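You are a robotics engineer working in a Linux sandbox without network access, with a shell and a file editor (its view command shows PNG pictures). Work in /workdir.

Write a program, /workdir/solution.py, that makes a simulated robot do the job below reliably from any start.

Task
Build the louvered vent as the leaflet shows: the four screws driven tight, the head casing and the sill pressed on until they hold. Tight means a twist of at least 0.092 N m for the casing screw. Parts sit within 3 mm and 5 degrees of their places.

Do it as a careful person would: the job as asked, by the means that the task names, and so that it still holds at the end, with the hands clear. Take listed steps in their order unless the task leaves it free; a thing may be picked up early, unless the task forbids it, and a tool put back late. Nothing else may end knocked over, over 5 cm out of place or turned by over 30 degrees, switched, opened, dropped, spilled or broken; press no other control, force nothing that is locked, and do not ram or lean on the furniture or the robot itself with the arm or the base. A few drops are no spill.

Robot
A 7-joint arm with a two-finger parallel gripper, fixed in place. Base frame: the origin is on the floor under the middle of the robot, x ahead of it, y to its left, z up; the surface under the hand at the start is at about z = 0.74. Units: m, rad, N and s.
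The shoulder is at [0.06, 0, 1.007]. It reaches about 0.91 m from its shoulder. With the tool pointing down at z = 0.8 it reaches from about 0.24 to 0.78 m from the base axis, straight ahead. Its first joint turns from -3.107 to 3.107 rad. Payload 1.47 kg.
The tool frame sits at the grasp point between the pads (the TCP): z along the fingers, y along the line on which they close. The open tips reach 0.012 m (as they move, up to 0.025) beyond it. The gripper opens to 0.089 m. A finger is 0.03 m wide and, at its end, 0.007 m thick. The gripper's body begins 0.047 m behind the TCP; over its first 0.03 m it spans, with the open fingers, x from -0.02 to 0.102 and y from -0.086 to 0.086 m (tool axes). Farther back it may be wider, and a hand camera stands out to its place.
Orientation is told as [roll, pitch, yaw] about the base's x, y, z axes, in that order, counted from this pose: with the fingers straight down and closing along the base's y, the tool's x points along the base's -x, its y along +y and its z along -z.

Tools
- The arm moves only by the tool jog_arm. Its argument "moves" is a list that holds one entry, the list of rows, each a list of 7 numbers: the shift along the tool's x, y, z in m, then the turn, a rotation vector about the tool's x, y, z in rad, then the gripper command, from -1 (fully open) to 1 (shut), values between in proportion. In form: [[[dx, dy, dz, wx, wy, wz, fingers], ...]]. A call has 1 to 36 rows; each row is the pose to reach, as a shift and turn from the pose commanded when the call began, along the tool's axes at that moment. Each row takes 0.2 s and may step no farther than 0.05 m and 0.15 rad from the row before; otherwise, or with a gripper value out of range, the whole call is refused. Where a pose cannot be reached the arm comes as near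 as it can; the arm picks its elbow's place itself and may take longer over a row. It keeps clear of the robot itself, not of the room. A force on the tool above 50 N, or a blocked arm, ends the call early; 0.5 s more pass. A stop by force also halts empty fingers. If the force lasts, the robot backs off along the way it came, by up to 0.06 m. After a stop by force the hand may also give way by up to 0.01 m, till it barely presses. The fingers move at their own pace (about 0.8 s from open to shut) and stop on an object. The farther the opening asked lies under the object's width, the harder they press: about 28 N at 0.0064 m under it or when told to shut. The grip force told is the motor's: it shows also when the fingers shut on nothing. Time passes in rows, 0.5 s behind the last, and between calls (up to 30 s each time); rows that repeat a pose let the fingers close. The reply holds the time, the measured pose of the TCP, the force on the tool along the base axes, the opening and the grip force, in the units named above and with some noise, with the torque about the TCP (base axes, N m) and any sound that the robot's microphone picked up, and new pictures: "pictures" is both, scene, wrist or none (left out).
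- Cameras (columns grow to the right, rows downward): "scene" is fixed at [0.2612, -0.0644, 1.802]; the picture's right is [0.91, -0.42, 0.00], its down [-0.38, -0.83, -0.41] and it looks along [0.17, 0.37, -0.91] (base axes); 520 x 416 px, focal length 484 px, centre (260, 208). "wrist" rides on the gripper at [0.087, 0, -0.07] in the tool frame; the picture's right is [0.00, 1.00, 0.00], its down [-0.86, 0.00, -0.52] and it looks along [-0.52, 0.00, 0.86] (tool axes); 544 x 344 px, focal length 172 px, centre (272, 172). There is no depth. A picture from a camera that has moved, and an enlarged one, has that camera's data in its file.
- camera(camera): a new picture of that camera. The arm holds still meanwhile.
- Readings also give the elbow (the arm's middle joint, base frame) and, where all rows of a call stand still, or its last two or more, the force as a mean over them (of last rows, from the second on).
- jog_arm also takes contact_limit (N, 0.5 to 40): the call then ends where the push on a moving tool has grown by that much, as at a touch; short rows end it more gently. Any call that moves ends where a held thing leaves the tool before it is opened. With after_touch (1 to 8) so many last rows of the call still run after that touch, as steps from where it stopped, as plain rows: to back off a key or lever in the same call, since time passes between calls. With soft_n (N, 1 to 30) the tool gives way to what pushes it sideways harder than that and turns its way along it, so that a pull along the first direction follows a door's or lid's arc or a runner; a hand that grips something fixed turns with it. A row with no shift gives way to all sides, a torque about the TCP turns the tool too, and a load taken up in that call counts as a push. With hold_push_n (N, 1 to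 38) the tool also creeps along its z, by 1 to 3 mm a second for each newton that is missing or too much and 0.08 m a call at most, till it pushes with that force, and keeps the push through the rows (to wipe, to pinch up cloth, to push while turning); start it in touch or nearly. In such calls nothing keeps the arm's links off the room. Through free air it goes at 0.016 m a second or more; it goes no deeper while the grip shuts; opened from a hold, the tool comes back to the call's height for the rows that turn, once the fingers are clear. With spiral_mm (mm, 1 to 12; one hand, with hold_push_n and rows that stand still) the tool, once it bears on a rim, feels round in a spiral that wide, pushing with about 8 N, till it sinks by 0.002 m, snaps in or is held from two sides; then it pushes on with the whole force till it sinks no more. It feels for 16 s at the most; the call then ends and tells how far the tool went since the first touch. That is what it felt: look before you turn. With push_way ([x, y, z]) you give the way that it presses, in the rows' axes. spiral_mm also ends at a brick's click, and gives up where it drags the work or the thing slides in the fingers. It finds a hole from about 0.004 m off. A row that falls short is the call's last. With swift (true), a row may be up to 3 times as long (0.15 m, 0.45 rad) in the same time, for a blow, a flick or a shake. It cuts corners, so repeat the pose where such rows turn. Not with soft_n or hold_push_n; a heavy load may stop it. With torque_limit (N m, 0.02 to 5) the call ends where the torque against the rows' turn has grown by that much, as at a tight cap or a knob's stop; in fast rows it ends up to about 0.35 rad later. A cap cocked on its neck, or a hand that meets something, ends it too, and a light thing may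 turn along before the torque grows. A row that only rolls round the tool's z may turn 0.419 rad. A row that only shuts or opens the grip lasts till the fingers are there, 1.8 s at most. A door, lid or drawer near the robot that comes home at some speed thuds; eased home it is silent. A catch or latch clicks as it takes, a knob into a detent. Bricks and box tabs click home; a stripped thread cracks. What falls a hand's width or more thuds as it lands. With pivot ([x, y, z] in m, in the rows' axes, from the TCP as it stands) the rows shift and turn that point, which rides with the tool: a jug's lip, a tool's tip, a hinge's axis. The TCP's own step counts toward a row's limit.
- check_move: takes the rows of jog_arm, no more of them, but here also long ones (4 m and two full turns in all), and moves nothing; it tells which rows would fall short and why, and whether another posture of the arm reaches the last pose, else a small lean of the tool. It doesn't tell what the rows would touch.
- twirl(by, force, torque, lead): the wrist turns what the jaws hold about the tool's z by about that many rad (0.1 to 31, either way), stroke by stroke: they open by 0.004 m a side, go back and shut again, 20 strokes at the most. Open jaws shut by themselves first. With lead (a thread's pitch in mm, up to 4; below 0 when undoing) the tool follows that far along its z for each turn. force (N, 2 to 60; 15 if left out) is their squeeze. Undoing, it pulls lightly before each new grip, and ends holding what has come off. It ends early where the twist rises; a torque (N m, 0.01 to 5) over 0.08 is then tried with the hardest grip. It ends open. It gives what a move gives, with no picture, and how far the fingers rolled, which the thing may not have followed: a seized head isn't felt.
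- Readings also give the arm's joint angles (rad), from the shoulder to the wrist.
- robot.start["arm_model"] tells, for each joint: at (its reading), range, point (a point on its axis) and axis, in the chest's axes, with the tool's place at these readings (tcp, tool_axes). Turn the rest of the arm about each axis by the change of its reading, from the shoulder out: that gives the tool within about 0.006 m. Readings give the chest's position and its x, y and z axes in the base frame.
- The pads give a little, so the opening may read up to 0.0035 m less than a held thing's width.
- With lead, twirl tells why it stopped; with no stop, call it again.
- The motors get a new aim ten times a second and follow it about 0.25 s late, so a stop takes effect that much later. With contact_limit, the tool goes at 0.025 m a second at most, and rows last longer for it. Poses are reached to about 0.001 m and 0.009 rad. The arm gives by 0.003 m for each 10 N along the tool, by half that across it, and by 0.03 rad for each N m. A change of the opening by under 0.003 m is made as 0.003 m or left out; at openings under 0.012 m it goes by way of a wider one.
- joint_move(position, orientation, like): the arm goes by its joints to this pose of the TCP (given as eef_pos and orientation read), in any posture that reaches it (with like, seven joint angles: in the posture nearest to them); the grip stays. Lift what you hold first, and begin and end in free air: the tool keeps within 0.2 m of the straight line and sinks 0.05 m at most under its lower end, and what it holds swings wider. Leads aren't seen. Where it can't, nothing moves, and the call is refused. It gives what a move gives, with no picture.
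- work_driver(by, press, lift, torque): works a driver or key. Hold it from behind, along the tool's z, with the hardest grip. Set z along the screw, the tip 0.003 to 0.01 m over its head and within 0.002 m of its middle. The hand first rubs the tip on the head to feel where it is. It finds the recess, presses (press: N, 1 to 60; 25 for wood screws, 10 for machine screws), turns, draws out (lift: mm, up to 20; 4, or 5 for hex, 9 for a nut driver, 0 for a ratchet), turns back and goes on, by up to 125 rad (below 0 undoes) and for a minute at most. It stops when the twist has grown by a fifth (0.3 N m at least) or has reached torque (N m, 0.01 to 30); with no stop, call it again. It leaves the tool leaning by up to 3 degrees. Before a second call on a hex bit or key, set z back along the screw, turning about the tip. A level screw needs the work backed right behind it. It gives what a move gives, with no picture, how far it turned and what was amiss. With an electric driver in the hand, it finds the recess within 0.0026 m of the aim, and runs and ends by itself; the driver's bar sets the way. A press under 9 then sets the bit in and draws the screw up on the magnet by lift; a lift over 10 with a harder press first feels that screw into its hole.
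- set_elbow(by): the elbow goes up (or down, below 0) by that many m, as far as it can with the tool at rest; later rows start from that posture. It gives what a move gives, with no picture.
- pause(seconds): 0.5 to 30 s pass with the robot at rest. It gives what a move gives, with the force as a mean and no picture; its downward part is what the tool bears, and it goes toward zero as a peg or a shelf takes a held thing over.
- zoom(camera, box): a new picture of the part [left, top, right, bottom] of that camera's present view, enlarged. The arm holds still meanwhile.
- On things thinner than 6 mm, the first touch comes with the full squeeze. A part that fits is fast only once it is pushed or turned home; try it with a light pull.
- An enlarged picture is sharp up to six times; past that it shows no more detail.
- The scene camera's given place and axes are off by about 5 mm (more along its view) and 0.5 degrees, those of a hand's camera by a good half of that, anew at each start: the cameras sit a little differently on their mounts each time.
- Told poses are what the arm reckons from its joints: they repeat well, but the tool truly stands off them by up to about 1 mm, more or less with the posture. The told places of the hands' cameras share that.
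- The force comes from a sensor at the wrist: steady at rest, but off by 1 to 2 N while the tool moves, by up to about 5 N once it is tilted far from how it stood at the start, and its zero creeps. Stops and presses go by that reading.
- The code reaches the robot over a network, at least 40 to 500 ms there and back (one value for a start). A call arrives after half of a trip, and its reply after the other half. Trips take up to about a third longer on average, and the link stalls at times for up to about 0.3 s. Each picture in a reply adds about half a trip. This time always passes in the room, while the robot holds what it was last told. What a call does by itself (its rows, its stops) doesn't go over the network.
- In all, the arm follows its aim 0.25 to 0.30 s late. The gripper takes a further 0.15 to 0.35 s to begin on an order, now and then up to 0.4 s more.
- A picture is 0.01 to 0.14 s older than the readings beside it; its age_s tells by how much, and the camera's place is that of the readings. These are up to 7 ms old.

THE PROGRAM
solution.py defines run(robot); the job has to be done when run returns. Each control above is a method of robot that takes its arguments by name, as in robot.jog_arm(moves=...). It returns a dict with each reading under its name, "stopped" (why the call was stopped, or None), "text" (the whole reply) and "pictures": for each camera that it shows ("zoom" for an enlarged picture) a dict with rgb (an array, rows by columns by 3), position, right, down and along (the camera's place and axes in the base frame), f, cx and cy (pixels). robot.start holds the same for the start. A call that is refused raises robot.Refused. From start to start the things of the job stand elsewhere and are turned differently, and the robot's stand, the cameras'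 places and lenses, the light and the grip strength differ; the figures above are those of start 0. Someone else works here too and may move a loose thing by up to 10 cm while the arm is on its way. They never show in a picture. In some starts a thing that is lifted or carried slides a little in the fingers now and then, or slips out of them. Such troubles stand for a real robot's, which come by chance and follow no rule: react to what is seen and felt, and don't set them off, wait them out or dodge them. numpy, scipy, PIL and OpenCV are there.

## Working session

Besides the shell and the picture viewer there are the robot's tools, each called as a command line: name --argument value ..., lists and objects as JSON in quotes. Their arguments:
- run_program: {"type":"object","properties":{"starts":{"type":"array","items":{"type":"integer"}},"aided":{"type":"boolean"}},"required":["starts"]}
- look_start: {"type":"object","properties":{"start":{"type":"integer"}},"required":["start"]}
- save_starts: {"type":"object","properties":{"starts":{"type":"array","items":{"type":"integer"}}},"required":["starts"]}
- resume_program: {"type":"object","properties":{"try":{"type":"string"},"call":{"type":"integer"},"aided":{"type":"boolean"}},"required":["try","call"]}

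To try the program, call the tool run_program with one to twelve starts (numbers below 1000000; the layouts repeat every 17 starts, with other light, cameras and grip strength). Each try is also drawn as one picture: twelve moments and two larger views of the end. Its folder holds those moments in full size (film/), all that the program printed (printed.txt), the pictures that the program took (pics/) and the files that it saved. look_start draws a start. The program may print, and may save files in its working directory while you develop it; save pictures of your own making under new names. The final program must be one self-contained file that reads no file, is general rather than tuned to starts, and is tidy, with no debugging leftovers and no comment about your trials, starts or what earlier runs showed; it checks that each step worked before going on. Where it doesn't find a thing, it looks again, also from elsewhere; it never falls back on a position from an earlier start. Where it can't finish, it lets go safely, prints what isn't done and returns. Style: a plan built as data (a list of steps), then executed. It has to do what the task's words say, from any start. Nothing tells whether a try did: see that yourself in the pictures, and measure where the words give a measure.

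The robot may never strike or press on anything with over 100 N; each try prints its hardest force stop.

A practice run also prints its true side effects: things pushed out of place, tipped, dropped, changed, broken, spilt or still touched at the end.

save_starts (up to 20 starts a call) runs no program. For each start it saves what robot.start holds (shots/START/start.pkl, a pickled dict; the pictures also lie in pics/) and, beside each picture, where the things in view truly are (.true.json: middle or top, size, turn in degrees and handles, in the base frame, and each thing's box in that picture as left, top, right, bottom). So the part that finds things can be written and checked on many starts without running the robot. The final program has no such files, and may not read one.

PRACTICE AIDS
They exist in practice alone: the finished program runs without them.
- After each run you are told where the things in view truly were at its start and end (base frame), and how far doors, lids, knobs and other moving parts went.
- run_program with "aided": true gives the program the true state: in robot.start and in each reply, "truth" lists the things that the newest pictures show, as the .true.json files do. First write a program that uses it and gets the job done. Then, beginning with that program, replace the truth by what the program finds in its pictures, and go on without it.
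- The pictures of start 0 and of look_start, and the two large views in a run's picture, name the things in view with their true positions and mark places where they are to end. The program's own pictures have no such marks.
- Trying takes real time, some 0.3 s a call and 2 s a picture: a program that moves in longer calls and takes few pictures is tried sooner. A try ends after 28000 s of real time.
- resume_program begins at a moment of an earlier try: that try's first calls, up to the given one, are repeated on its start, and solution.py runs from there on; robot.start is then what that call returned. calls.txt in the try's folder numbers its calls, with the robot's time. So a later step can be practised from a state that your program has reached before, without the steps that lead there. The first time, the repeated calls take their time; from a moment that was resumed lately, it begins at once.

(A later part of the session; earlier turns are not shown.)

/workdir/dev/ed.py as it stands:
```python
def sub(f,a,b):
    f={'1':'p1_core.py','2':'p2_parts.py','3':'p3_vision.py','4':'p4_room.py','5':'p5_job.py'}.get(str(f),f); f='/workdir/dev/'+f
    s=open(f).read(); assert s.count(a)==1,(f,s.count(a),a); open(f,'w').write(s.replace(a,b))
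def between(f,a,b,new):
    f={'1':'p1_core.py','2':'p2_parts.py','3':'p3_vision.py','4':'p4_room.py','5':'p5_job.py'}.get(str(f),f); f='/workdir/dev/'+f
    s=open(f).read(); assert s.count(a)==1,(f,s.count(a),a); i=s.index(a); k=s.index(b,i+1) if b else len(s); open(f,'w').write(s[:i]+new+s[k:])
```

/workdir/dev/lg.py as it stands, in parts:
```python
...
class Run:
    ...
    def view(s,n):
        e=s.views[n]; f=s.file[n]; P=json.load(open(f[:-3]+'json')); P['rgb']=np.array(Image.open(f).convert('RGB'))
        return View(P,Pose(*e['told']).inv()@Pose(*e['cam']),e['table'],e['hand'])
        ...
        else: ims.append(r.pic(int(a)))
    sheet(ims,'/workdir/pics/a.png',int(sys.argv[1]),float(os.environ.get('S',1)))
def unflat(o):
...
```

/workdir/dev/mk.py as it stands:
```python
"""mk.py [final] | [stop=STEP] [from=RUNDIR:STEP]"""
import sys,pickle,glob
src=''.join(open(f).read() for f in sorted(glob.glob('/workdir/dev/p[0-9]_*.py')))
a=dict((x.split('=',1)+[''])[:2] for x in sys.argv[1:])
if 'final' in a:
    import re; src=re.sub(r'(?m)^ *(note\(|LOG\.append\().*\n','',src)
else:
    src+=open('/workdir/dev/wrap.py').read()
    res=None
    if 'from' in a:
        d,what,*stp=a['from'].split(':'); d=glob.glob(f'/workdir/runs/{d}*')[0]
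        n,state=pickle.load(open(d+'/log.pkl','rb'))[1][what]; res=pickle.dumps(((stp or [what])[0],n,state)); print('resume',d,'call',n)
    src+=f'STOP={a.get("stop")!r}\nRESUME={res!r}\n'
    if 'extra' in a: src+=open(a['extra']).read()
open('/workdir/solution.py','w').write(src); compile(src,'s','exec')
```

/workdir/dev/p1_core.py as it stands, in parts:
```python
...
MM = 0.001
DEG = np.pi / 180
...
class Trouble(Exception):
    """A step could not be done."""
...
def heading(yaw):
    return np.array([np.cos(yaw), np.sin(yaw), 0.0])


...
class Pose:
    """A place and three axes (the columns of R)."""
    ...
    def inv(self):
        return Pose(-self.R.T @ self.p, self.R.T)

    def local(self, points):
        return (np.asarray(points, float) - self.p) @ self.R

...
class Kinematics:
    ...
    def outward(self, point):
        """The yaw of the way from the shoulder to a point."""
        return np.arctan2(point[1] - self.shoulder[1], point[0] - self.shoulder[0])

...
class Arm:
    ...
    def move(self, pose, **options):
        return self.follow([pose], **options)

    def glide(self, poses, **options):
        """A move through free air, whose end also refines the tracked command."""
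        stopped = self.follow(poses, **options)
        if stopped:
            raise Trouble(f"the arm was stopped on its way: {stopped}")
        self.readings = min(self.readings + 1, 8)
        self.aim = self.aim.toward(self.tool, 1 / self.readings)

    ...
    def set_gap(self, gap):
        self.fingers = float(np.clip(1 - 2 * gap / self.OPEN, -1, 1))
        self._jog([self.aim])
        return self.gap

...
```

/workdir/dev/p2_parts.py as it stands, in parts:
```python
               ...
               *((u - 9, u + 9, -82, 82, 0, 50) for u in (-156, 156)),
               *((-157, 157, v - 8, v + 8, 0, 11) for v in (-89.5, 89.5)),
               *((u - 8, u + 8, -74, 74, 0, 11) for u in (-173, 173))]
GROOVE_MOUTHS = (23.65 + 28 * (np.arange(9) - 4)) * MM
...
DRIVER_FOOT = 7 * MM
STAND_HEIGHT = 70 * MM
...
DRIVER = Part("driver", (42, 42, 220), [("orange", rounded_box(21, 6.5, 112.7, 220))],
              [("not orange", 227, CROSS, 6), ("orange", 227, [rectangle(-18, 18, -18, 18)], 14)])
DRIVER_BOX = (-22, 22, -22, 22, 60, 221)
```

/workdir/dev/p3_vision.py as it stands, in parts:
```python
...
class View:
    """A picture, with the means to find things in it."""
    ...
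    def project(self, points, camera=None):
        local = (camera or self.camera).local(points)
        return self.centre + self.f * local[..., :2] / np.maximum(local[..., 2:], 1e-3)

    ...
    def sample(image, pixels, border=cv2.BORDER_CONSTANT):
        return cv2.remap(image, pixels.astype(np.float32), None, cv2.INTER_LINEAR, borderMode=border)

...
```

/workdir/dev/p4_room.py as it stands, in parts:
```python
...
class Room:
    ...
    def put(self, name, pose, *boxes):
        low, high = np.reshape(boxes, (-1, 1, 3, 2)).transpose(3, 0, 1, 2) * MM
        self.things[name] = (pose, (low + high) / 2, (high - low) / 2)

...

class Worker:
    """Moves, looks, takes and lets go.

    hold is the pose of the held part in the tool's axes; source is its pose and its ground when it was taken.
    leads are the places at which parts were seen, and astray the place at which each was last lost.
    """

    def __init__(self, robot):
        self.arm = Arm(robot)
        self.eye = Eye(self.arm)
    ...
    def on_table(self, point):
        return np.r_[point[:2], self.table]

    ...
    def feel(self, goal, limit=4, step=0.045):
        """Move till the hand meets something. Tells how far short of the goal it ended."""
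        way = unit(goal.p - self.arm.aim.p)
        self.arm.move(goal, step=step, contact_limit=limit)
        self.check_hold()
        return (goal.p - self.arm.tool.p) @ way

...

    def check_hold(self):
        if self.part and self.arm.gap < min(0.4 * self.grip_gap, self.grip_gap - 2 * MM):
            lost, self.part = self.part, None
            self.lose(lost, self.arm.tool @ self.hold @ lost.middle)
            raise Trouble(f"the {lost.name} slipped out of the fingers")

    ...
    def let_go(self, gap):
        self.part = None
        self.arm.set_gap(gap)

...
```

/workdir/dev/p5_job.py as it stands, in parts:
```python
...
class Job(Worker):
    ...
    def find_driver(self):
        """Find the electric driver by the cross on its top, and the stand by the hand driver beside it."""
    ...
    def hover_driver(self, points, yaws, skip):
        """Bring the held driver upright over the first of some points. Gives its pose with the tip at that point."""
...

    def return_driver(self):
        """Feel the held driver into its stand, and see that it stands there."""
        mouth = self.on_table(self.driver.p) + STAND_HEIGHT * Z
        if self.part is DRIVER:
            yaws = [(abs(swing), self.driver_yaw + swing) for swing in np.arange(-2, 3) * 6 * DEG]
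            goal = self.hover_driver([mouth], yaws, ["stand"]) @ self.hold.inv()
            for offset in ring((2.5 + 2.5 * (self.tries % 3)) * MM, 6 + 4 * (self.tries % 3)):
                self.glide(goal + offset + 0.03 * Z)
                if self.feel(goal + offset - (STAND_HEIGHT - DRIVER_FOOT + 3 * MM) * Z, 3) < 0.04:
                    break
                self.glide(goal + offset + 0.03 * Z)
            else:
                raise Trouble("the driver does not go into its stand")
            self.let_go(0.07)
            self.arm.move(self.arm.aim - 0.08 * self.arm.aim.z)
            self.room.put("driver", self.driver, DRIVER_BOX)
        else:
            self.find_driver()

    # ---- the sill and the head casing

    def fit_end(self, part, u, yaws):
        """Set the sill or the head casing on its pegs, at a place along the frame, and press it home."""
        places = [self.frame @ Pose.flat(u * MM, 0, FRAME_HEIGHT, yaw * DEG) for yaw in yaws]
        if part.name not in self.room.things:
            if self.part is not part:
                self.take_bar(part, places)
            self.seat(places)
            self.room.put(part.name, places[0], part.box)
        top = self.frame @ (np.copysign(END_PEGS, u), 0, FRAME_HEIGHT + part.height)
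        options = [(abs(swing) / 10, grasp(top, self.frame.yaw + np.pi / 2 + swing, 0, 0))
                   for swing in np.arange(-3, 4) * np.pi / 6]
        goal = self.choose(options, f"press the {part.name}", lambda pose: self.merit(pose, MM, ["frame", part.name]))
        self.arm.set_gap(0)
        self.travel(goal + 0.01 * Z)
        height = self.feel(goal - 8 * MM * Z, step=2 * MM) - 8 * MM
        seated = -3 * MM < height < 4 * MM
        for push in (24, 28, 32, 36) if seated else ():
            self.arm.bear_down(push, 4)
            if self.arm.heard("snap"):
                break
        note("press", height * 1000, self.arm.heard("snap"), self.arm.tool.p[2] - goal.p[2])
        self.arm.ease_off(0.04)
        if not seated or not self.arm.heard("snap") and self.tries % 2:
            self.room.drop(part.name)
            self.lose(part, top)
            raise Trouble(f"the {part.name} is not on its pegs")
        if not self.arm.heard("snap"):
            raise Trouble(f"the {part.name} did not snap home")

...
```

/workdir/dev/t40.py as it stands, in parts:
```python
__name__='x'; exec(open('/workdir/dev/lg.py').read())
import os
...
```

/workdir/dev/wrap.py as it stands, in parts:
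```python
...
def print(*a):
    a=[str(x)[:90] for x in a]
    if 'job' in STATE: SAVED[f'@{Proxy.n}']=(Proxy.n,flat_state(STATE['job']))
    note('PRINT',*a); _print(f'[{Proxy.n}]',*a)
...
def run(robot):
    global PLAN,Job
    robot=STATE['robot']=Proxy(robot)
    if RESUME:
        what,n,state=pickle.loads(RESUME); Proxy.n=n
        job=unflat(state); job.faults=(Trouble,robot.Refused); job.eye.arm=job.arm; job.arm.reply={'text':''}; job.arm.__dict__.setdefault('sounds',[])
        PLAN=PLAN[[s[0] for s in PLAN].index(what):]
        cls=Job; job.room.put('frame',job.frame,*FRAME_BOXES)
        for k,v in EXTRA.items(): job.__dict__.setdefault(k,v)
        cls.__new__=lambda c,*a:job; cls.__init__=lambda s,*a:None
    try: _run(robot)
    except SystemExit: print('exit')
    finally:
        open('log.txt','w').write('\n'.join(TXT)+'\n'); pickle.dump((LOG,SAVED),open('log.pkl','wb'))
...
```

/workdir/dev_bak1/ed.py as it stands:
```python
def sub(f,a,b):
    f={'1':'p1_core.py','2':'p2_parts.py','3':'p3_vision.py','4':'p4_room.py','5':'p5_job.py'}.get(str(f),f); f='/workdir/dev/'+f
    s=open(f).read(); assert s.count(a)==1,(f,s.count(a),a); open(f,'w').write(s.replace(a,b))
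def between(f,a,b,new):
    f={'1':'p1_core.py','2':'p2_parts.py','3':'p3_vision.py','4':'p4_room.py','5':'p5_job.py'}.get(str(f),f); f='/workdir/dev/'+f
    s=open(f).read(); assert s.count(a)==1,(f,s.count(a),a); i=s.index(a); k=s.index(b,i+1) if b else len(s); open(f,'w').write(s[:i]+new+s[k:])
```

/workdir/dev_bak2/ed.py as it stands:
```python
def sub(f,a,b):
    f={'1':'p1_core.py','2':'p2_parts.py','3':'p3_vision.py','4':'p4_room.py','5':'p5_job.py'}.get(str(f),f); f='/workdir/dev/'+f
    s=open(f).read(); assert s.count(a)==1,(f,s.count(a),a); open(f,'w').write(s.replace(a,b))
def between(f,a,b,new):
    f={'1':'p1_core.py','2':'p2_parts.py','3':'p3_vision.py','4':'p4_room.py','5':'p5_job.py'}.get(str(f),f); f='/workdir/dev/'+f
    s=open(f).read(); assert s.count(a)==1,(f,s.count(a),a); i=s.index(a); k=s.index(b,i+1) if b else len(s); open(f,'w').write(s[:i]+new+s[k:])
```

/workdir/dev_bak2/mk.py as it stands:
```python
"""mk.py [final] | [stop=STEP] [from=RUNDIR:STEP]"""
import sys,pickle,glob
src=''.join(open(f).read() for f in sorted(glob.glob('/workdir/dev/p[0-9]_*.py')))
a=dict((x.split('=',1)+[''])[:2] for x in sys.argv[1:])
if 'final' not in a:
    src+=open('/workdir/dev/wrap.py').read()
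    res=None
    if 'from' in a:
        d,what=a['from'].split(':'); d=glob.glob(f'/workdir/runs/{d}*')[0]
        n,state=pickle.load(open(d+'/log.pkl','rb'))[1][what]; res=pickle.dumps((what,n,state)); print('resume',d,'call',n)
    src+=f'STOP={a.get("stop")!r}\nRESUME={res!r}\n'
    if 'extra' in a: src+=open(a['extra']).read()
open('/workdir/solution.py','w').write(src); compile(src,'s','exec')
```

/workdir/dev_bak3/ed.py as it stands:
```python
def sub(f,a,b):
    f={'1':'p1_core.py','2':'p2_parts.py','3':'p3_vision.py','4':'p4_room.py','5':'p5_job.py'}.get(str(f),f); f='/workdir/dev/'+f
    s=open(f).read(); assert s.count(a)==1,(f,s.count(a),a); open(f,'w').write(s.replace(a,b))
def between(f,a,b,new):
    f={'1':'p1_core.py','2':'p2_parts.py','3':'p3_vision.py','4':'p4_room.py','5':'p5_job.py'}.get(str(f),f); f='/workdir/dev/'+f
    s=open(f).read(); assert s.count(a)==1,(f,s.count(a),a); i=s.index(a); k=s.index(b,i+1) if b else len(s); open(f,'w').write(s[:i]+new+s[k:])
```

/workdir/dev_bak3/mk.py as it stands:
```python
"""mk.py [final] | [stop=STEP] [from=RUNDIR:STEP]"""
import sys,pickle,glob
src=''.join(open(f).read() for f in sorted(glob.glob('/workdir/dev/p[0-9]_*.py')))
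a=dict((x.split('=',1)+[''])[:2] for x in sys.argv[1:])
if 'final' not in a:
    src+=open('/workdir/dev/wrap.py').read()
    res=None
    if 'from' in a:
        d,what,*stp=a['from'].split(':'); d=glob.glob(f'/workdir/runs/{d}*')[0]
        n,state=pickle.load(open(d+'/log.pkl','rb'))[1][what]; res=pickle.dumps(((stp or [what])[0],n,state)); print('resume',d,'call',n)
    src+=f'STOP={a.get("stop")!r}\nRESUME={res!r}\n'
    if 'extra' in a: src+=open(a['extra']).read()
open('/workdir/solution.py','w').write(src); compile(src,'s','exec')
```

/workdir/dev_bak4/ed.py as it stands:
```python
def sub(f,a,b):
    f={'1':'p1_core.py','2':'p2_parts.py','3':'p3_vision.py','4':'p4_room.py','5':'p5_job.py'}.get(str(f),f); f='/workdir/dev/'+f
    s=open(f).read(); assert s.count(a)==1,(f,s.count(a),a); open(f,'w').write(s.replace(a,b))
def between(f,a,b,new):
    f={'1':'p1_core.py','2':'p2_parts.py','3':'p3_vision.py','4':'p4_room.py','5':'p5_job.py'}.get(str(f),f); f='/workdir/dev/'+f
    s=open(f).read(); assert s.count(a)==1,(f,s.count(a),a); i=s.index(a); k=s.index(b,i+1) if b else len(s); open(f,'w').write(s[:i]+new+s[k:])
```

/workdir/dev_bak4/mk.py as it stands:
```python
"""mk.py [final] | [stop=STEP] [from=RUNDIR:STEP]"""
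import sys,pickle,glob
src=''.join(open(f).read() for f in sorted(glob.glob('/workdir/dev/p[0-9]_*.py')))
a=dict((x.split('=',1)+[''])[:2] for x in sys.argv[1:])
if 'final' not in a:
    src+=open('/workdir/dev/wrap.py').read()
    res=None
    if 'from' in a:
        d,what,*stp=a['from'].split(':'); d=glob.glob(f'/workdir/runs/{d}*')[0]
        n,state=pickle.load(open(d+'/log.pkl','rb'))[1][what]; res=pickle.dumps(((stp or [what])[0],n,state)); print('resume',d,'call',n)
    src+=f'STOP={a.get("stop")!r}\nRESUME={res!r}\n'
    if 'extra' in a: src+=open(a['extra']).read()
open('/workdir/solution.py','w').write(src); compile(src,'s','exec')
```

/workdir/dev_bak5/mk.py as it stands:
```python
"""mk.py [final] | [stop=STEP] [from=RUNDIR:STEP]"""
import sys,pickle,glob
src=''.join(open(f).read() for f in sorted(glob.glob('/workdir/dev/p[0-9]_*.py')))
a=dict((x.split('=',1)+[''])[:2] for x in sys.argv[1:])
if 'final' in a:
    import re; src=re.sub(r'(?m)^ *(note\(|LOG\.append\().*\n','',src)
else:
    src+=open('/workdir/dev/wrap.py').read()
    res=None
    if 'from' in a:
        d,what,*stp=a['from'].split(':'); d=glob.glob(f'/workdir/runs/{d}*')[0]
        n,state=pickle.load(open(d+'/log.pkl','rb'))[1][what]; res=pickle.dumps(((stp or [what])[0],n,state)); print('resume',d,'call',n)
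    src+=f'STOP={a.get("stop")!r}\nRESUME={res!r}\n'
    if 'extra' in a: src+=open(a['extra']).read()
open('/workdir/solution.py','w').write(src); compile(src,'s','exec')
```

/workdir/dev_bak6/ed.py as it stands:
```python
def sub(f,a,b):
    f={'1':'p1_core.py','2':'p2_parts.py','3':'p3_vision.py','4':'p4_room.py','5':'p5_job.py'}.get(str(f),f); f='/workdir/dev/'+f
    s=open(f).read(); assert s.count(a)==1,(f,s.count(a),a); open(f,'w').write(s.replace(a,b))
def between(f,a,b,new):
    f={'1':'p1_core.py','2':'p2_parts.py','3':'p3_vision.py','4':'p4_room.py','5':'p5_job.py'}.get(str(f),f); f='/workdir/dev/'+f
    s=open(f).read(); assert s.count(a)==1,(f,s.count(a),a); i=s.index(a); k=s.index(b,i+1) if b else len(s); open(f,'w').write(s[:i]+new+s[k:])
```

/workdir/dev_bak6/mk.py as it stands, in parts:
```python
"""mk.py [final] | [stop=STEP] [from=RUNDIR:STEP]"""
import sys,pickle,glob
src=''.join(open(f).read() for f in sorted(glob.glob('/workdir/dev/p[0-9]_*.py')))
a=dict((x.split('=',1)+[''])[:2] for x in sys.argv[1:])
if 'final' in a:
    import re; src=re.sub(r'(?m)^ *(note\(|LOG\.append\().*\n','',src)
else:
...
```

```bash
cd /workdir/runs; for s in 77 82; do sed -n '/== near side casing/,/== check the near/p' 082_start$s/log.txt | grep -v "search\|d \[.*\]$x" | sed -E 's/jog_arm //; s/stop: stopped in row/r/; s/; the commanded pose is now the measured one//' | cut -c1-150 | head -24; sed -n '/== near side casing/,/== check the near/p' 082_start$s/log.txt | grep "fit side" | cut -c1-110 | awk '!s[$1]++' ; done
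```

```text
[247] == near side casing t 507.9
[254] PRINT near side casing: the side casing is no longer seen where it was
[264]     {'contact_limit': 4} r 1: touch [] F [-1.1, 0.1, 0.6] M [-0.01, -0.1, 0.02] gap 0.04 z 0.7725
[264]    feel short 3.5 tcp [   4.2 -124.6   32.5] q [-0.5  0.2  0.1  2.5 -0.   0.5  1.3]
[265] PRINT near side casing: the fingers missed the side casing
[275]     {'contact_limit': 4} r 1: touch [] F [-0.8, 0.3, 0.3] M [-0.02, -0.13, 0.0] gap 0.04 z 0.7727
[275]    feel short 3.7 tcp [  28.9 -126.2   32.7] q [-0.4  0.2 -0.   2.5  0.   0.5  1.2]
[276] PRINT near side casing: the fingers missed the side casing
[281]    SLIDE [ -1.1 -15.    0. ] [129.2   0.   25. ] 1.0
[284] PRINT near side casing: the side casing is no longer seen where it was
[289]    SLIDE [ -1.1 -15.    0. ] [129.2   0.   25. ] 1.0
[293]    UNWIND [ 0.   0.1 -0.6  2.3  0.1  0.8 -2.2] [-0.6  0.1 -0.1  2.3  0.   0.8 -2.1] took 1.599999999999909
[297]    feel short 0.4 tcp [ 118.6 -133.1   25.4] q [-0.6  0.3 -0.   2.3  0.   0.5 -2.2]
[298]    shut side casing True 32.0 tool z [   0.    0. -100.]
[299]    feel short 0.2 tcp [ 117.1 -148.3   25. ] q [-0.6  0.3 -0.1  2.4  0.   0.5 -2.2]
[310]    feel short -0.0 tcp [   3.3 -140.3   25. ] q [-0.8  0.2  0.4  2.6 -0.2  0.4  1.4]
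[311]    shut side casing True 32.0 tool z [   0.   -0. -100.]
[315]     {'contact_limit': 4} r 13: touch [] F [-0.6, 0.1, -0.1] M [-0.08, -0.09, 0.03] gap 0.032 z 0.8153
[315]    feel short 2.3 tcp [ 15.3 -73.6  75.3] q [-0.9  0.2  0.5  2.3 -0.2  0.7  1.3]
[317] == check the near side casing t 609.2
[250]    fit side casing share 0.97 at [ -34.4 -208.8    0. ] d [-1.5  0.8  0. ] [ 0.   0.  -0.7]
[254]    fit side casing share 0.00 at [ -34.4 -208.8    0. ] d [0. 0. 0.] [0. 0. 0.]
[258]    fit side casing share 1.00 at [ -10.4 -123.9    0. ] d [-0.2 -0.9  0. ] [ 0.   0.  -1.3]
[262]    fit side casing share 1.00 at [ -10.3 -123.4    0. ] d [0.  0.5 0. ] [ 0.  0. -0.]
[269]    fit side casing share 1.00 at [ -10.1 -124.     0. ] d [-0.3  0.1  0. ] [ 0.   0.  -1.4]
[273]    fit side casing share 1.00 at [ -10.6 -123.5    0. ] d [-0.5  0.5  0. ] [0. 0. 0.]
[280]    fit side casing share 1.00 at [ -10.  -124.1    0. ] d [-0.1  0.1  0. ] [ 0.   0.  -1.2]
[284]    fit side casing share 0.29 at [  -9.8 -123.4    0. ] d [0.2 0.7 0. ] [ 0.   0.  -0.2]
[288]    fit side casing share 1.00 at [ -10.4 -123.8    0. ] d [ 0.4 -0.3  0. ] [ 0.   0.  -1.3]
[295]    fit side casing share 0.86 at [ -10.2 -123.8    0. ] d [ 0.3 -0.   0. ] [ 0.   0.  -0.1]
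[304]    fit side casing share 0.88 at [ -11.4 -139.6    0. ] d [-0.2 -0.   0. ] [ 0.   0.  -1.3]
[308]    fit side casing share 1.00 at [ -11.6 -138.8    0. ] d [-0.3  0.8  0. ] [0.  0.  0.1]
[247] == near side casing t 460.6
[256]     {'contact_limit': 4} r 1: touch [] F [0.2, 0.1, 0.7] M [-0.02, 0.06, 0.0] gap 0.04 z 0.7721
[256]    feel short 3.5 tcp [ -71.8 -126.8   32.5] q [ 0.8  0.5  0.   2.  -0.   0.7 -1.6]
[257] PRINT near side casing: the fingers missed the side casing
[267]     {'contact_limit': 4} r 1: touch [] F [0.2, 0.1, 0.5] M [-0.01, 0.04, 0.01] gap 0.04 z 0.772
[267]    feel short 3.4 tcp [ -92.3 -128.9   32.4] q [ 0.8  0.5  0.1  2.  -0.1  0.7 -1.5]
[268] PRINT near side casing: the fingers missed the side casing
[273]    SLIDE [  0.9 -15.    0. ] [-129.1   -0.    25. ] 1.0
[278]    feel short -0.4 tcp [-161.1 -132.9   24.6] q [ 1.   0.5  0.   1.9 -0.   0.7  1.7]
[279]    shut side casing True 32.0 tool z [   0.    0. -100.]
[280]    feel short -0.5 tcp [-160.  -148.3   25.4] q [ 1.   0.5  0.   2.  -0.   0.6  1.7]
[291]    feel short -0.3 tcp [ -16.3 -139.4   28.7] q [ 0.8  0.5 -0.1  2.   0.1  0.6  1.4]
[292]    shut side casing True 32.0 tool z [   0.   -0. -100.]
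[296]     {'contact_limit': 4} r 11: touch [] F [0.5, -0.1, 0.1] M [0.0, 0.06, -0.03] gap 0.032 z 0.8252
[296]    feel short 8.9 tcp [ 14.8 -73.8  85.6] q [ 0.8  0.6 -0.1  1.7  0.1  0.9  1.4]
[302] == check the near side casing t 539.6
[250]    fit side casing share 1.00 at [ -32.5 -125.     0. ] d [0.7 0.7 0. ] [0.  0.  0.5]
[254]    fit side casing share 0.89 at [ -32.2 -124.6    0. ] d [0.3 0.3 0. ] [ 0.  0. -0.]
[261]    fit side casing share 1.00 at [ -32.5 -124.9    0. ] d [-0.  -0.1  0. ] [0.  0.  0.5]
[265]    fit side casing share 0.74 at [ -32.4 -125.1    0. ] d [ 0.1 -0.2  0. ] [ 0.   0.  -0.1]
[272]    fit side casing share 1.00 at [ -32.6 -125.     0. ] d [0.1 0.1 0. ] [0.  0.  0.5]
[276]    fit side casing share 0.99 at [ -32.2 -124.8    0. ] d [0.4 0.1 0. ] [ 0.  0. -0.]
[285]    fit side casing share 1.00 at [ -31.6 -140.1    0. ] d [0.4 0.1 0. ] [0.  0.  0.6]
[289]    fit side casing share 1.00 at [ -31.3 -140.     0. ] d [0.3 0.1 0. ] [ 0.   0.  -0.1]
```

```bash
cd /workdir/runs; for d in 066_* 069_* 082_*; do sed -n '/== put the driver back/,/== s/p' $d/log.txt | grep "feel short" | sed -E 's/.*short (-?[0-9]+)\.[0-9] tcp \[ *(-?[0-9.]+) +(-?[0-9.]+).*/\1@\2,\3/' | tr '\n' ' ' | awk -v d=$d 'NF>1{print d, $0}'; done; cd ../dev; cat lg.py | head -30
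```

```text
066_start53 56@297.,146.5 56@298.3,148.5 56@295.9,149.1 53@294.8,148. 3@295.2,145.4 
066_start56 56@281.,121.9 59@282.2,123.4 56@279.8,125. 54@279.,123. 2@279.,120.7 
069_start67 56@318.6,114. 56@319.6,115.7 55@317.9,116.4 66@315.9,115.9 56@317.1,113.3 2@317.9,112.9 
069_start70 70@296.7,146.8 71@297.9,148.9 70@295.4,149.7 65@293.9,147.9 60@294.2,145.5 60@295.3,144.9 70@298.5,147.3 63@294.7,147.2 70@299.6,150.9 70@296.7,152.6 70@293.8,151.1 70@291.3,150.1 26@291.7,146.5 
082_start82 55@293.8,119.3 1@296.4,120.3 
082_start83 56@305.2,79.5 55@304.7,81.7 55@303.,81. 55@302.9,78.8 55@304.4,77.9 54@306.,79.4 65@306.7,81.3 2@303.8,79.6 
082_start84 56@318.7,114.8 56@320.,116.4 62@317.5,117.6 66@316.1,115.3 56@317.5,113.5 56@319.2,113.3 2@320.8,115.5 
082_start85 55@291.3,112.7 1@292.3,114.8 
import sys,glob,json,pickle,time; sys.path.insert(0,'/workdir/dev')
from u import *
for f in sorted(glob.glob('/workdir/dev/p[0-9]_*.py')): exec(open(f).read())
np.set_printoptions(precision=1,suppress=True,linewidth=200)
PARTS={v.name:v for v in list(globals().values()) if isinstance(v,Part)}
class Run:
    def __init__(s,name):
        s.d=sorted(glob.glob(f'/workdir/runs/{name}*'),key=len)[0]; s.log,s.saved=pickle.load(open(s.d+'/log.pkl','rb'))
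        fs=sorted([f for f in glob.glob(s.d+'/pics/*.png') if not f.split('/')[-1].startswith('000')],key=lambda f:int(f.split('/')[-1].split('_')[0]))
        vs=[e for e in s.log if e['kind']=='view']; s.file=dict(zip([e['n'] for e in vs],fs[len(fs)-len(vs):])); s.views={e['n']:e for e in vs}
    def view(s,n):
        e=s.views[n]; f=s.file[n]; P=json.load(open(f[:-3]+'json')); P['rgb']=np.array(Image.open(f).convert('RGB'))
        return View(P,Pose(*e['told']).inv()@Pose(*e['cam']),e['table'],e['hand'])
    def of(s,kind,**k): return [e for e in s.log if e['kind']==kind and all(e.get(a)==b for a,b in k.items())]
    def truth(s,n,name): return [t for t in s.views[n]['truth'] or [] if name in t['name']]
    def pic(s,n):
        v=s.view(n); im=v.rgb.copy()
        for e in s.log:
            if e['n']!=n: continue
            if e['kind']=='fit':
                draw(v,PARTS[e['part']],Pose(*e['out']),im); cv2.putText(im,'%.2f'%e['share'],(4,34),0,0.5,(255,255,0),1)
            if e['kind']=='hole' and e['pixel'] is not None: cv2.drawMarker(im,tuple(np.int32(e['pixel']+0.5)),(255,0,255),0,7)
            if e['kind']=='search':
                for a,p in e['found']:
                    q=np.int32(v.project(Pose(*p)@(e['faces'][0][1]*MM*Z))); cv2.circle(im,tuple(q),9,(255,0,255),1); cv2.putText(im,'%.2f'%a,tuple(q+8),0,0.4,(255,255,0),1)
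        cv2.putText(im,f"{n} {s.views[n]['step']}",(4,16),0,0.5,(255,255,0),1)
        return im
def draw(v,part,pose,im=None,col=(255,0,255)):
    im=v.rgb.copy() if im is None else im
    for m,p,n in v._outline(part,pose):
```

```bash
cd /workdir/dev; cat > t62.py <<'EOF'
__name__='x'; exec(open('/workdir/dev/lg.py').read())
r=Run('082_start82')
st=r.saved['near side casing'][1][2]['frame'][2]; F=Pose(st['p'],st['R'])
ims=[]
for n in (250,254,265):
    v=r.view(n); 
    us=np.arange(-170,30,0.25)*MM; vs=np.arange(-70,-150,-0.25)*MM
    P=F@np.stack([*np.meshgrid(us,vs),np.full((len(vs),len(us)),0.010)],-1)
    im=View.sample(v.rgb,v.project(P)).copy()
    for val in (-82,-90,-100,-110): 
        y=int((-70-val)*4); im[y,::8]=(255,0,255); cv2.putText(im,str(val),(2,y),0,0.4,(255,255,0),1)
    ims.append(im); print(F.local(v.camera.p)*1000)
Image.fromarray(np.vstack(ims)).save('/workdir/pics/a.png')
EOF
python3 t62.py
```

```text
[ -32.9 -123.6  326.7]
[-158.7 -132.3  140. ]
[-178.  -134.3  140.3]
```

View /workdir/pics/a.png

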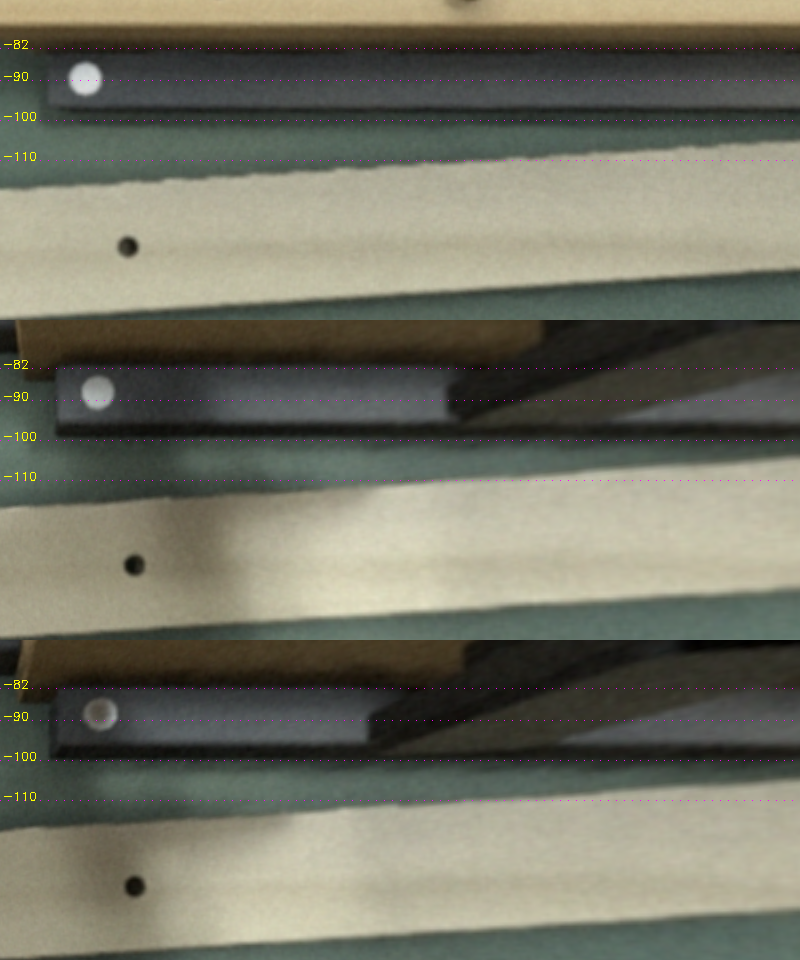

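```bash
cd /workdir/dev; cat > e_.py <<'EOF'
from ed import *
sub(2,'(-157, 157, v - 8, v + 8, 0, 11)','(-157, 157, v - 8, v + 8, 0, 16)')
sub(2,'(u - 8, u + 8, -74, 74, 0, 11)','(u - 8, u + 8, -74, 74, 0, 16)')
sub(4,'''class Worker:
''','''def spiral(spacing, count):
    """Level offsets that cover a disc evenly, from its middle outward."""
    return [0.55 * spacing * np.sqrt(k) * heading(2.4 * k) for k in range(count)]


class Worker:
''')
between(5,'    def return_driver(self):','    # ---- the sill and','''    def lower_driver(self, goal):
        """Feel the held driver into its stand: coarsely till the bit finds the hole, then finely till all goes in."""
        offsets, found = spiral(3.5 * MM, 12 + 6 * self.tries), False
        while offsets:
            over = goal + offsets.pop(0)
            self.glide(over + 0.03 * Z)
            short = self.feel(over - (STAND_HEIGHT - DRIVER_FOOT + 3 * MM) * Z, 3)
            if short < 0.04:
                return
            self.glide(over + 0.03 * Z)
            if short < 0.062 and not found:
                goal, offsets, found = over, spiral(1.7 * MM, 18)[1:], True
        raise Trouble("the driver does not go into its stand")

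    def return_driver(self):
        """Put the driver back into its stand; if it has left the hand, see that it stands there."""
        if self.part is not DRIVER:
            return self.find_driver()
        mouth = self.on_table(self.driver.p) + STAND_HEIGHT * Z
        yaws = [(abs(swing), self.driver_yaw + swing) for swing in np.arange(-2, 3) * 6 * DEG]
        self.lower_driver(self.hover_driver([mouth], yaws, ["stand"]) @ self.hold.inv())
        self.let_go(0.07)
        self.arm.move(self.arm.aim - 0.08 * self.arm.aim.z)
        self.room.put("driver", self.driver, DRIVER_BOX)

''')
sub(5,'for push in (24, 28, 32, 36) if seated else ():','for push in (12, 20, 26, 31, 36) if seated else ():')
EOF
python3 e_.py; cd ../runs; sed -n '/== stand screw 4/,/== drive screw 1/p' 082_start75/log.txt | sed -E 's/jog_arm //; s/stop: stopped in row/r/; s/; the commanded pose is now the measured one//' | cut -c1-170 | head -40;  sed -n '/== head casing/,/== stand clear/p' 082_start75/log.txt | sed -E 's/jog_arm //; s/stop: stopped in row/r/; s/; the commanded pose is now the measured one//' | cut -c1-200 | grep -A6 -B2 "left the"
```

```text
[389] == stand screw 4 t 867.5
[391]    search thin steel [('0.21', 235, -223), ('0.20', 235, -279), ('0.20', 207, -252)]
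[393]    search thin steel [('0.25', 62, -244), ('0.24', 275, -224), ('0.20', 97, -280)]
[394]    fit screw share 0.99 at [  56.1 -251.9    0. ] d [ 1.4 -9.4  0. ] [ 0.   0.  21.3]
[394]    fit screw share 0.93 at [  76.1 -264.1    0. ] d [-0.9  3.1  0. ] [ 0.   0.  22.1]
[395] PRINT stand screw 4: no way to take or shift the screw
[398]    search thin steel [('0.44', 464, -38), ('0.23', 444, -16), ('0.21', 416, -46)]
[399]    fit screw share 0.95 at [464.5 -37.2   0. ] d [ 0.5 -0.5  0. ] [0.  0.  1.2]
[399]    fit screw share 0.52 at [448.3 -20.7   0. ] d [-0.6 -0.1  0. ] [0. 0. 2.]
[400]    PINCH 0.02 0.0 0.0
[403]    fit screw share 0.79 at [465.1 -37.8   0. ] d [-0.8 -0.1  0. ] [0.  0.  0.2]
[405]     {'contact_limit': 2} r 7: touch [] F [-0.2, 0.1, 0.5] M [-0.03, -0.03, -0.01] gap 0.02 z 0.7654
[405]    feel short 3.3 tcp [465.4 -37.5  25.3] q [ 0.2  1.2 -0.4  0.9  0.4  1.2  1.4]
[407]    shut screw True 8.7 tool z [   0.    0. -100.]
[410]     {'contact_limit': 2.5} r 6: touch [] F [0.0, 0.3, 1.0] M [0.0, -0.01, 0.0] gap 0.0087 z 0.7653
[410]    feel short 3.2 tcp [464.5 -37.2  25.2] q [ 0.2  1.2 -0.5  0.9  0.5  1.2  1.9]
[414]    search thin steel [('0.45', 464, -37), ('0.22', 457, -7), ('0.21', 375, -66)]
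[415]    fit screw share 1.00 at [464.3 -36.5   0. ] d [-0.  -0.5  0. ] [0.  0.  3.9]
[415]    fit screw share 0.47 at [458.4 -14.1   0. ] d [-0. -1.  0.] [0.  0.  3.5]
[416]    PINCH 0.02 0.0 54.99999999999999
[419]    fit screw share 0.56 at [464.6 -36.8   0. ] d [-0.4 -0.2  0. ] [0.  0.  0.1]
[421]     {'contact_limit': 2} r 7: touch [] F [0.2, 0.6, 0.3] M [-0.01, -0.01, -0.02] gap 0.0197 z 0.7667
[421]    feel short 3.4 tcp [467.6 -47.1  26.6] q [-0.5  1.   0.4  1.3  0.9  0.8 -2. ]
[423]    shut screw True 8.7 tool z [-21.  79. -57.]
[427]    feel short 0.3 tcp [112.2 -52.9  95.4] q [ 0.5  0.6 -0.1  1.5  0.   1.5 -0. ]
[431]    fit screw head share 0.93 at [105.  -74.3  63. ] d [-0.1 -0.5  0. ] [0. 0. 0.]
[431] == drive screw 1 t 966.3
[568]    feel short 0.5 tcp [ 253.7 -118.5   26.6] q [ 0.4  0.5 -0.3  2.1  0.2  0.6 -0.8]
[569]    shut head casing True 41.2 tool z [  -0.   -0. -100.]
[570]     {} r 2: the held thing left the tool [] F [0.3, 0.1, -0.1] M [0.01, 0.03, 0.0] gap 0.0275 z 0.8266
[570]    FOLLOW stopped in row 2: the held thing left the tool q [ 48.  32. -37. 209.  16.  75. -78.] want [ 12.  30.   0. 209.  -0.  75. -67.] off (np.float64(0.0011391747789747438), np.float64(0.005
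[570] PRINT head casing: the arm was stopped on its way: stopped in row 2: the held thing left the too
[571] PRINT the head casing slipped out of the fingers
[574]    search cream [('0.64', 236, -126), ('0.25', 156, -58), ('0.20', 245, -241)]
[575]    fit head casing share 0.88 at [ 235.1 -125.7    0. ] d [-0.5 -1.3  0. ] [ 0.   0.  -0.3]
[575]    fit head casing share 0.38 at [ 235.7 -125.5    0. ] d [0.7 0.7 0. ] [ 0.   0.  -0.3]
[579]    fit head casing share 0.90 at [ 235.1 -125.7    0. ] d [-0.  0.  0.] [0. 0. 0.]
[581]    feel short 0.3 tcp [ 234.4 -118.    26.4] q [ 0.5  0.4 -0.3  2.2  0.2  0.6 -0.9]
```

```bash
cd /workdir/dev; cat > e_.py <<'EOF'
from ed import *
sub(4,'''    def check_hold(self):
''','''    def check_hold(self):
        """Tell from the opening whether the held part is still there."""
        if self.part and "left the tool" in (self.arm.reply["stopped"] or ""):
            self.arm.set_gap(0)
''')
sub('wrap.py',"job.arm.reply={'text':''}","job.arm.reply={'text':'','stopped':None}")
EOF
python3 e_.py; cat > x_p.py <<'EOF'
_ts=Job.take_slat
ASIDE={'slat 3','slat 7'}
def ts(s):
    _ts(s)
    if STATE['what'] in ASIDE: ASIDE.remove(STATE['what']); s.target=None
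Job.take_slat=ts
EOF
python3 mk.py "from=082_start76:slat 3" "stop=slat 8" extra=x_p.py
```

```text
resume /workdir/runs/082_start76 call 93
```

resume_program --try "082_start76" --call 93

```text
start 76: the program ran to its end; ended at 546 s after 171 calls; force stops 0; side effects: none; picture: runs/083_start76/film.png
truly, at the start (base frame, m): louver slat middle [0.428, 0.45, 0.774], turned 0.0 degrees; louver slat middle [0.456, 0.45, 0.774], turned 0.0 degrees; louver slat middle [0.484, 0.45, 0.774], turned 0.0 degrees; louver slat middle [0.512, 0.45, 0.774], turned 0.0 degrees; louver slat middle [0.54, 0.45, 0.774], turned 0.0 degrees; louver slat middle [0.568, 0.45, 0.774], turned 0.0 degrees; louver slat middle [0.596, 0.45, 0.774], turned 0.0 degrees; louver slat middle [0.624, 0.45, 0.774], turned 0.0 degrees; louver slat middle [0.652, 0.45, 0.774], turned 0.0 degrees; side casing middle [0.366, 0.27, 0.746], turned 92.0 degrees; side casing middle [0.45, 0.17, 0.746], turned -99.0 degrees; head casing middle [0.515, -0.089, 0.755], turned -100.0 degrees; dark sill middle [0.381, -0.256, 0.753], turned 11.0 degrees; casing screw middle [0.461, -0.223, 0.743], turned 162.0 degrees; casing screw middle [0.411, -0.003, 0.743], turned 147.0 degrees; casing screw middle [0.656, -0.347, 0.743], turned 16.0 degrees
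truly, at the end (base frame, m): louver slat middle [0.428, 0.45, 0.774], turned 0.0 degrees; louver slat middle [0.456, 0.45, 0.774], turned 0.0 degrees; louver slat middle [0.606, 0.039, 0.767], turned -90.0 degrees; louver slat middle [0.605, 0.123, 0.767], turned -90.0 degrees; louver slat middle [0.606, 0.151, 0.767], turned -90.0 degrees; louver slat middle [0.606, 0.179, 0.767], turned -90.0 degrees; louver slat middle [0.606, 0.095, 0.767], turned 90.0 degrees; louver slat middle [0.605, 0.207, 0.767], turned -90.0 degrees; louver slat middle [0.605, 0.235, 0.767], turned -90.0 degrees; side casing middle [0.366, 0.27, 0.746], turned 92.0 degrees; side casing middle [0.45, 0.17, 0.746], turned -99.0 degrees; head casing middle [0.515, -0.089, 0.755], turned -100.0 degrees; dark sill middle [0.381, -0.256, 0.753], turned 11.0 degrees; casing screw middle [0.609, -0.223, 0.743], turned -145.0 degrees; vent frame middle [0.606, 0.151, 0.769], turned -90.0 degrees; electric cross screwdriver middle [0.762, -0.164, 0.899], turned -117.0 degrees
[231] slat 7: the slat cannot be put in as it is held
[264] exit
```

```bash
cd /workdir/runs; grep -E "==|PRINT|SURVEY|GRIP|DRAG|shut|draw out" 083*/log.txt | cut -c1-170
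```

```text
[93] == slat 3 t None
[98]    shut slat True 6.8 tool z [-17.  -0. -98.]
[120]    SURVEY slat 0.9973565301228724 0.9881191468669938 [-284.9 -102.7   66.9] [[-0.1  0.   1. ]
[120]    GRIP 0.325 0.067 [ 0. -0. -1.] [ 0. 18. 29.] (6, 0.024)
[124]    shut slat True 58.0 tool z [   3.   -0. -100.]
[124]    draw out [0. 0. 3.] 0.00920454196539578 [-0.1  0.   2.3]
[144] == slat 4 t 260.4
[149]    shut slat True 7.2 tool z [-18.  -0. -98.]
[160] == slat 5 t 297.1
[165]    shut slat True 6.8 tool z [-17.  -0. -99.]
[176] == slat 6 t 335.0
[181]    shut slat True 6.8 tool z [-34.  -0. -94.]
[192] == slat 7 t 372.5
[200]    shut slat True 6.8 tool z [-17.  -0. -99.]
[222]    SURVEY slat 1.4363001998416607 0.8685458016411484 [-283.5  -43.5   29.1] [[-0.1 -0.  -1. ]
[222]    GRIP 0.325 0.067 [ 0. -0. -1.] [ 0. 18. 29.] None
[229]    shut slat True 58.0 tool z [   2.   -1. -100.]
[229]    draw out [0. 0. 3.] 0.010027710281339542 [-0.4  0.4  2.9]
[231] PRINT slat 7: the slat cannot be put in as it is held
[248]    SURVEY slat 1.419575099891998 0.983239194002101 [-244.1  -37.1   28.8] [[ 0. -0.  1.]
[248]    GRIP 0.7250000000000001 0.06502369792476596 [-0.3 -0.  -1. ] [-20.   10.3  33.6] (8, 0.024)
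[252]    shut slat True 56.0 tool z [-26.  -0. -97.]
[252]    draw out [0. 0. 3.] 0.04579405138027811 [ 0.5 -0.6  2.8]
[264] == slat 8 t 545.6
[264] PRINT exit
```

```bash
cd /workdir/dev; python3 mk.py
```

```text
(no output)
```

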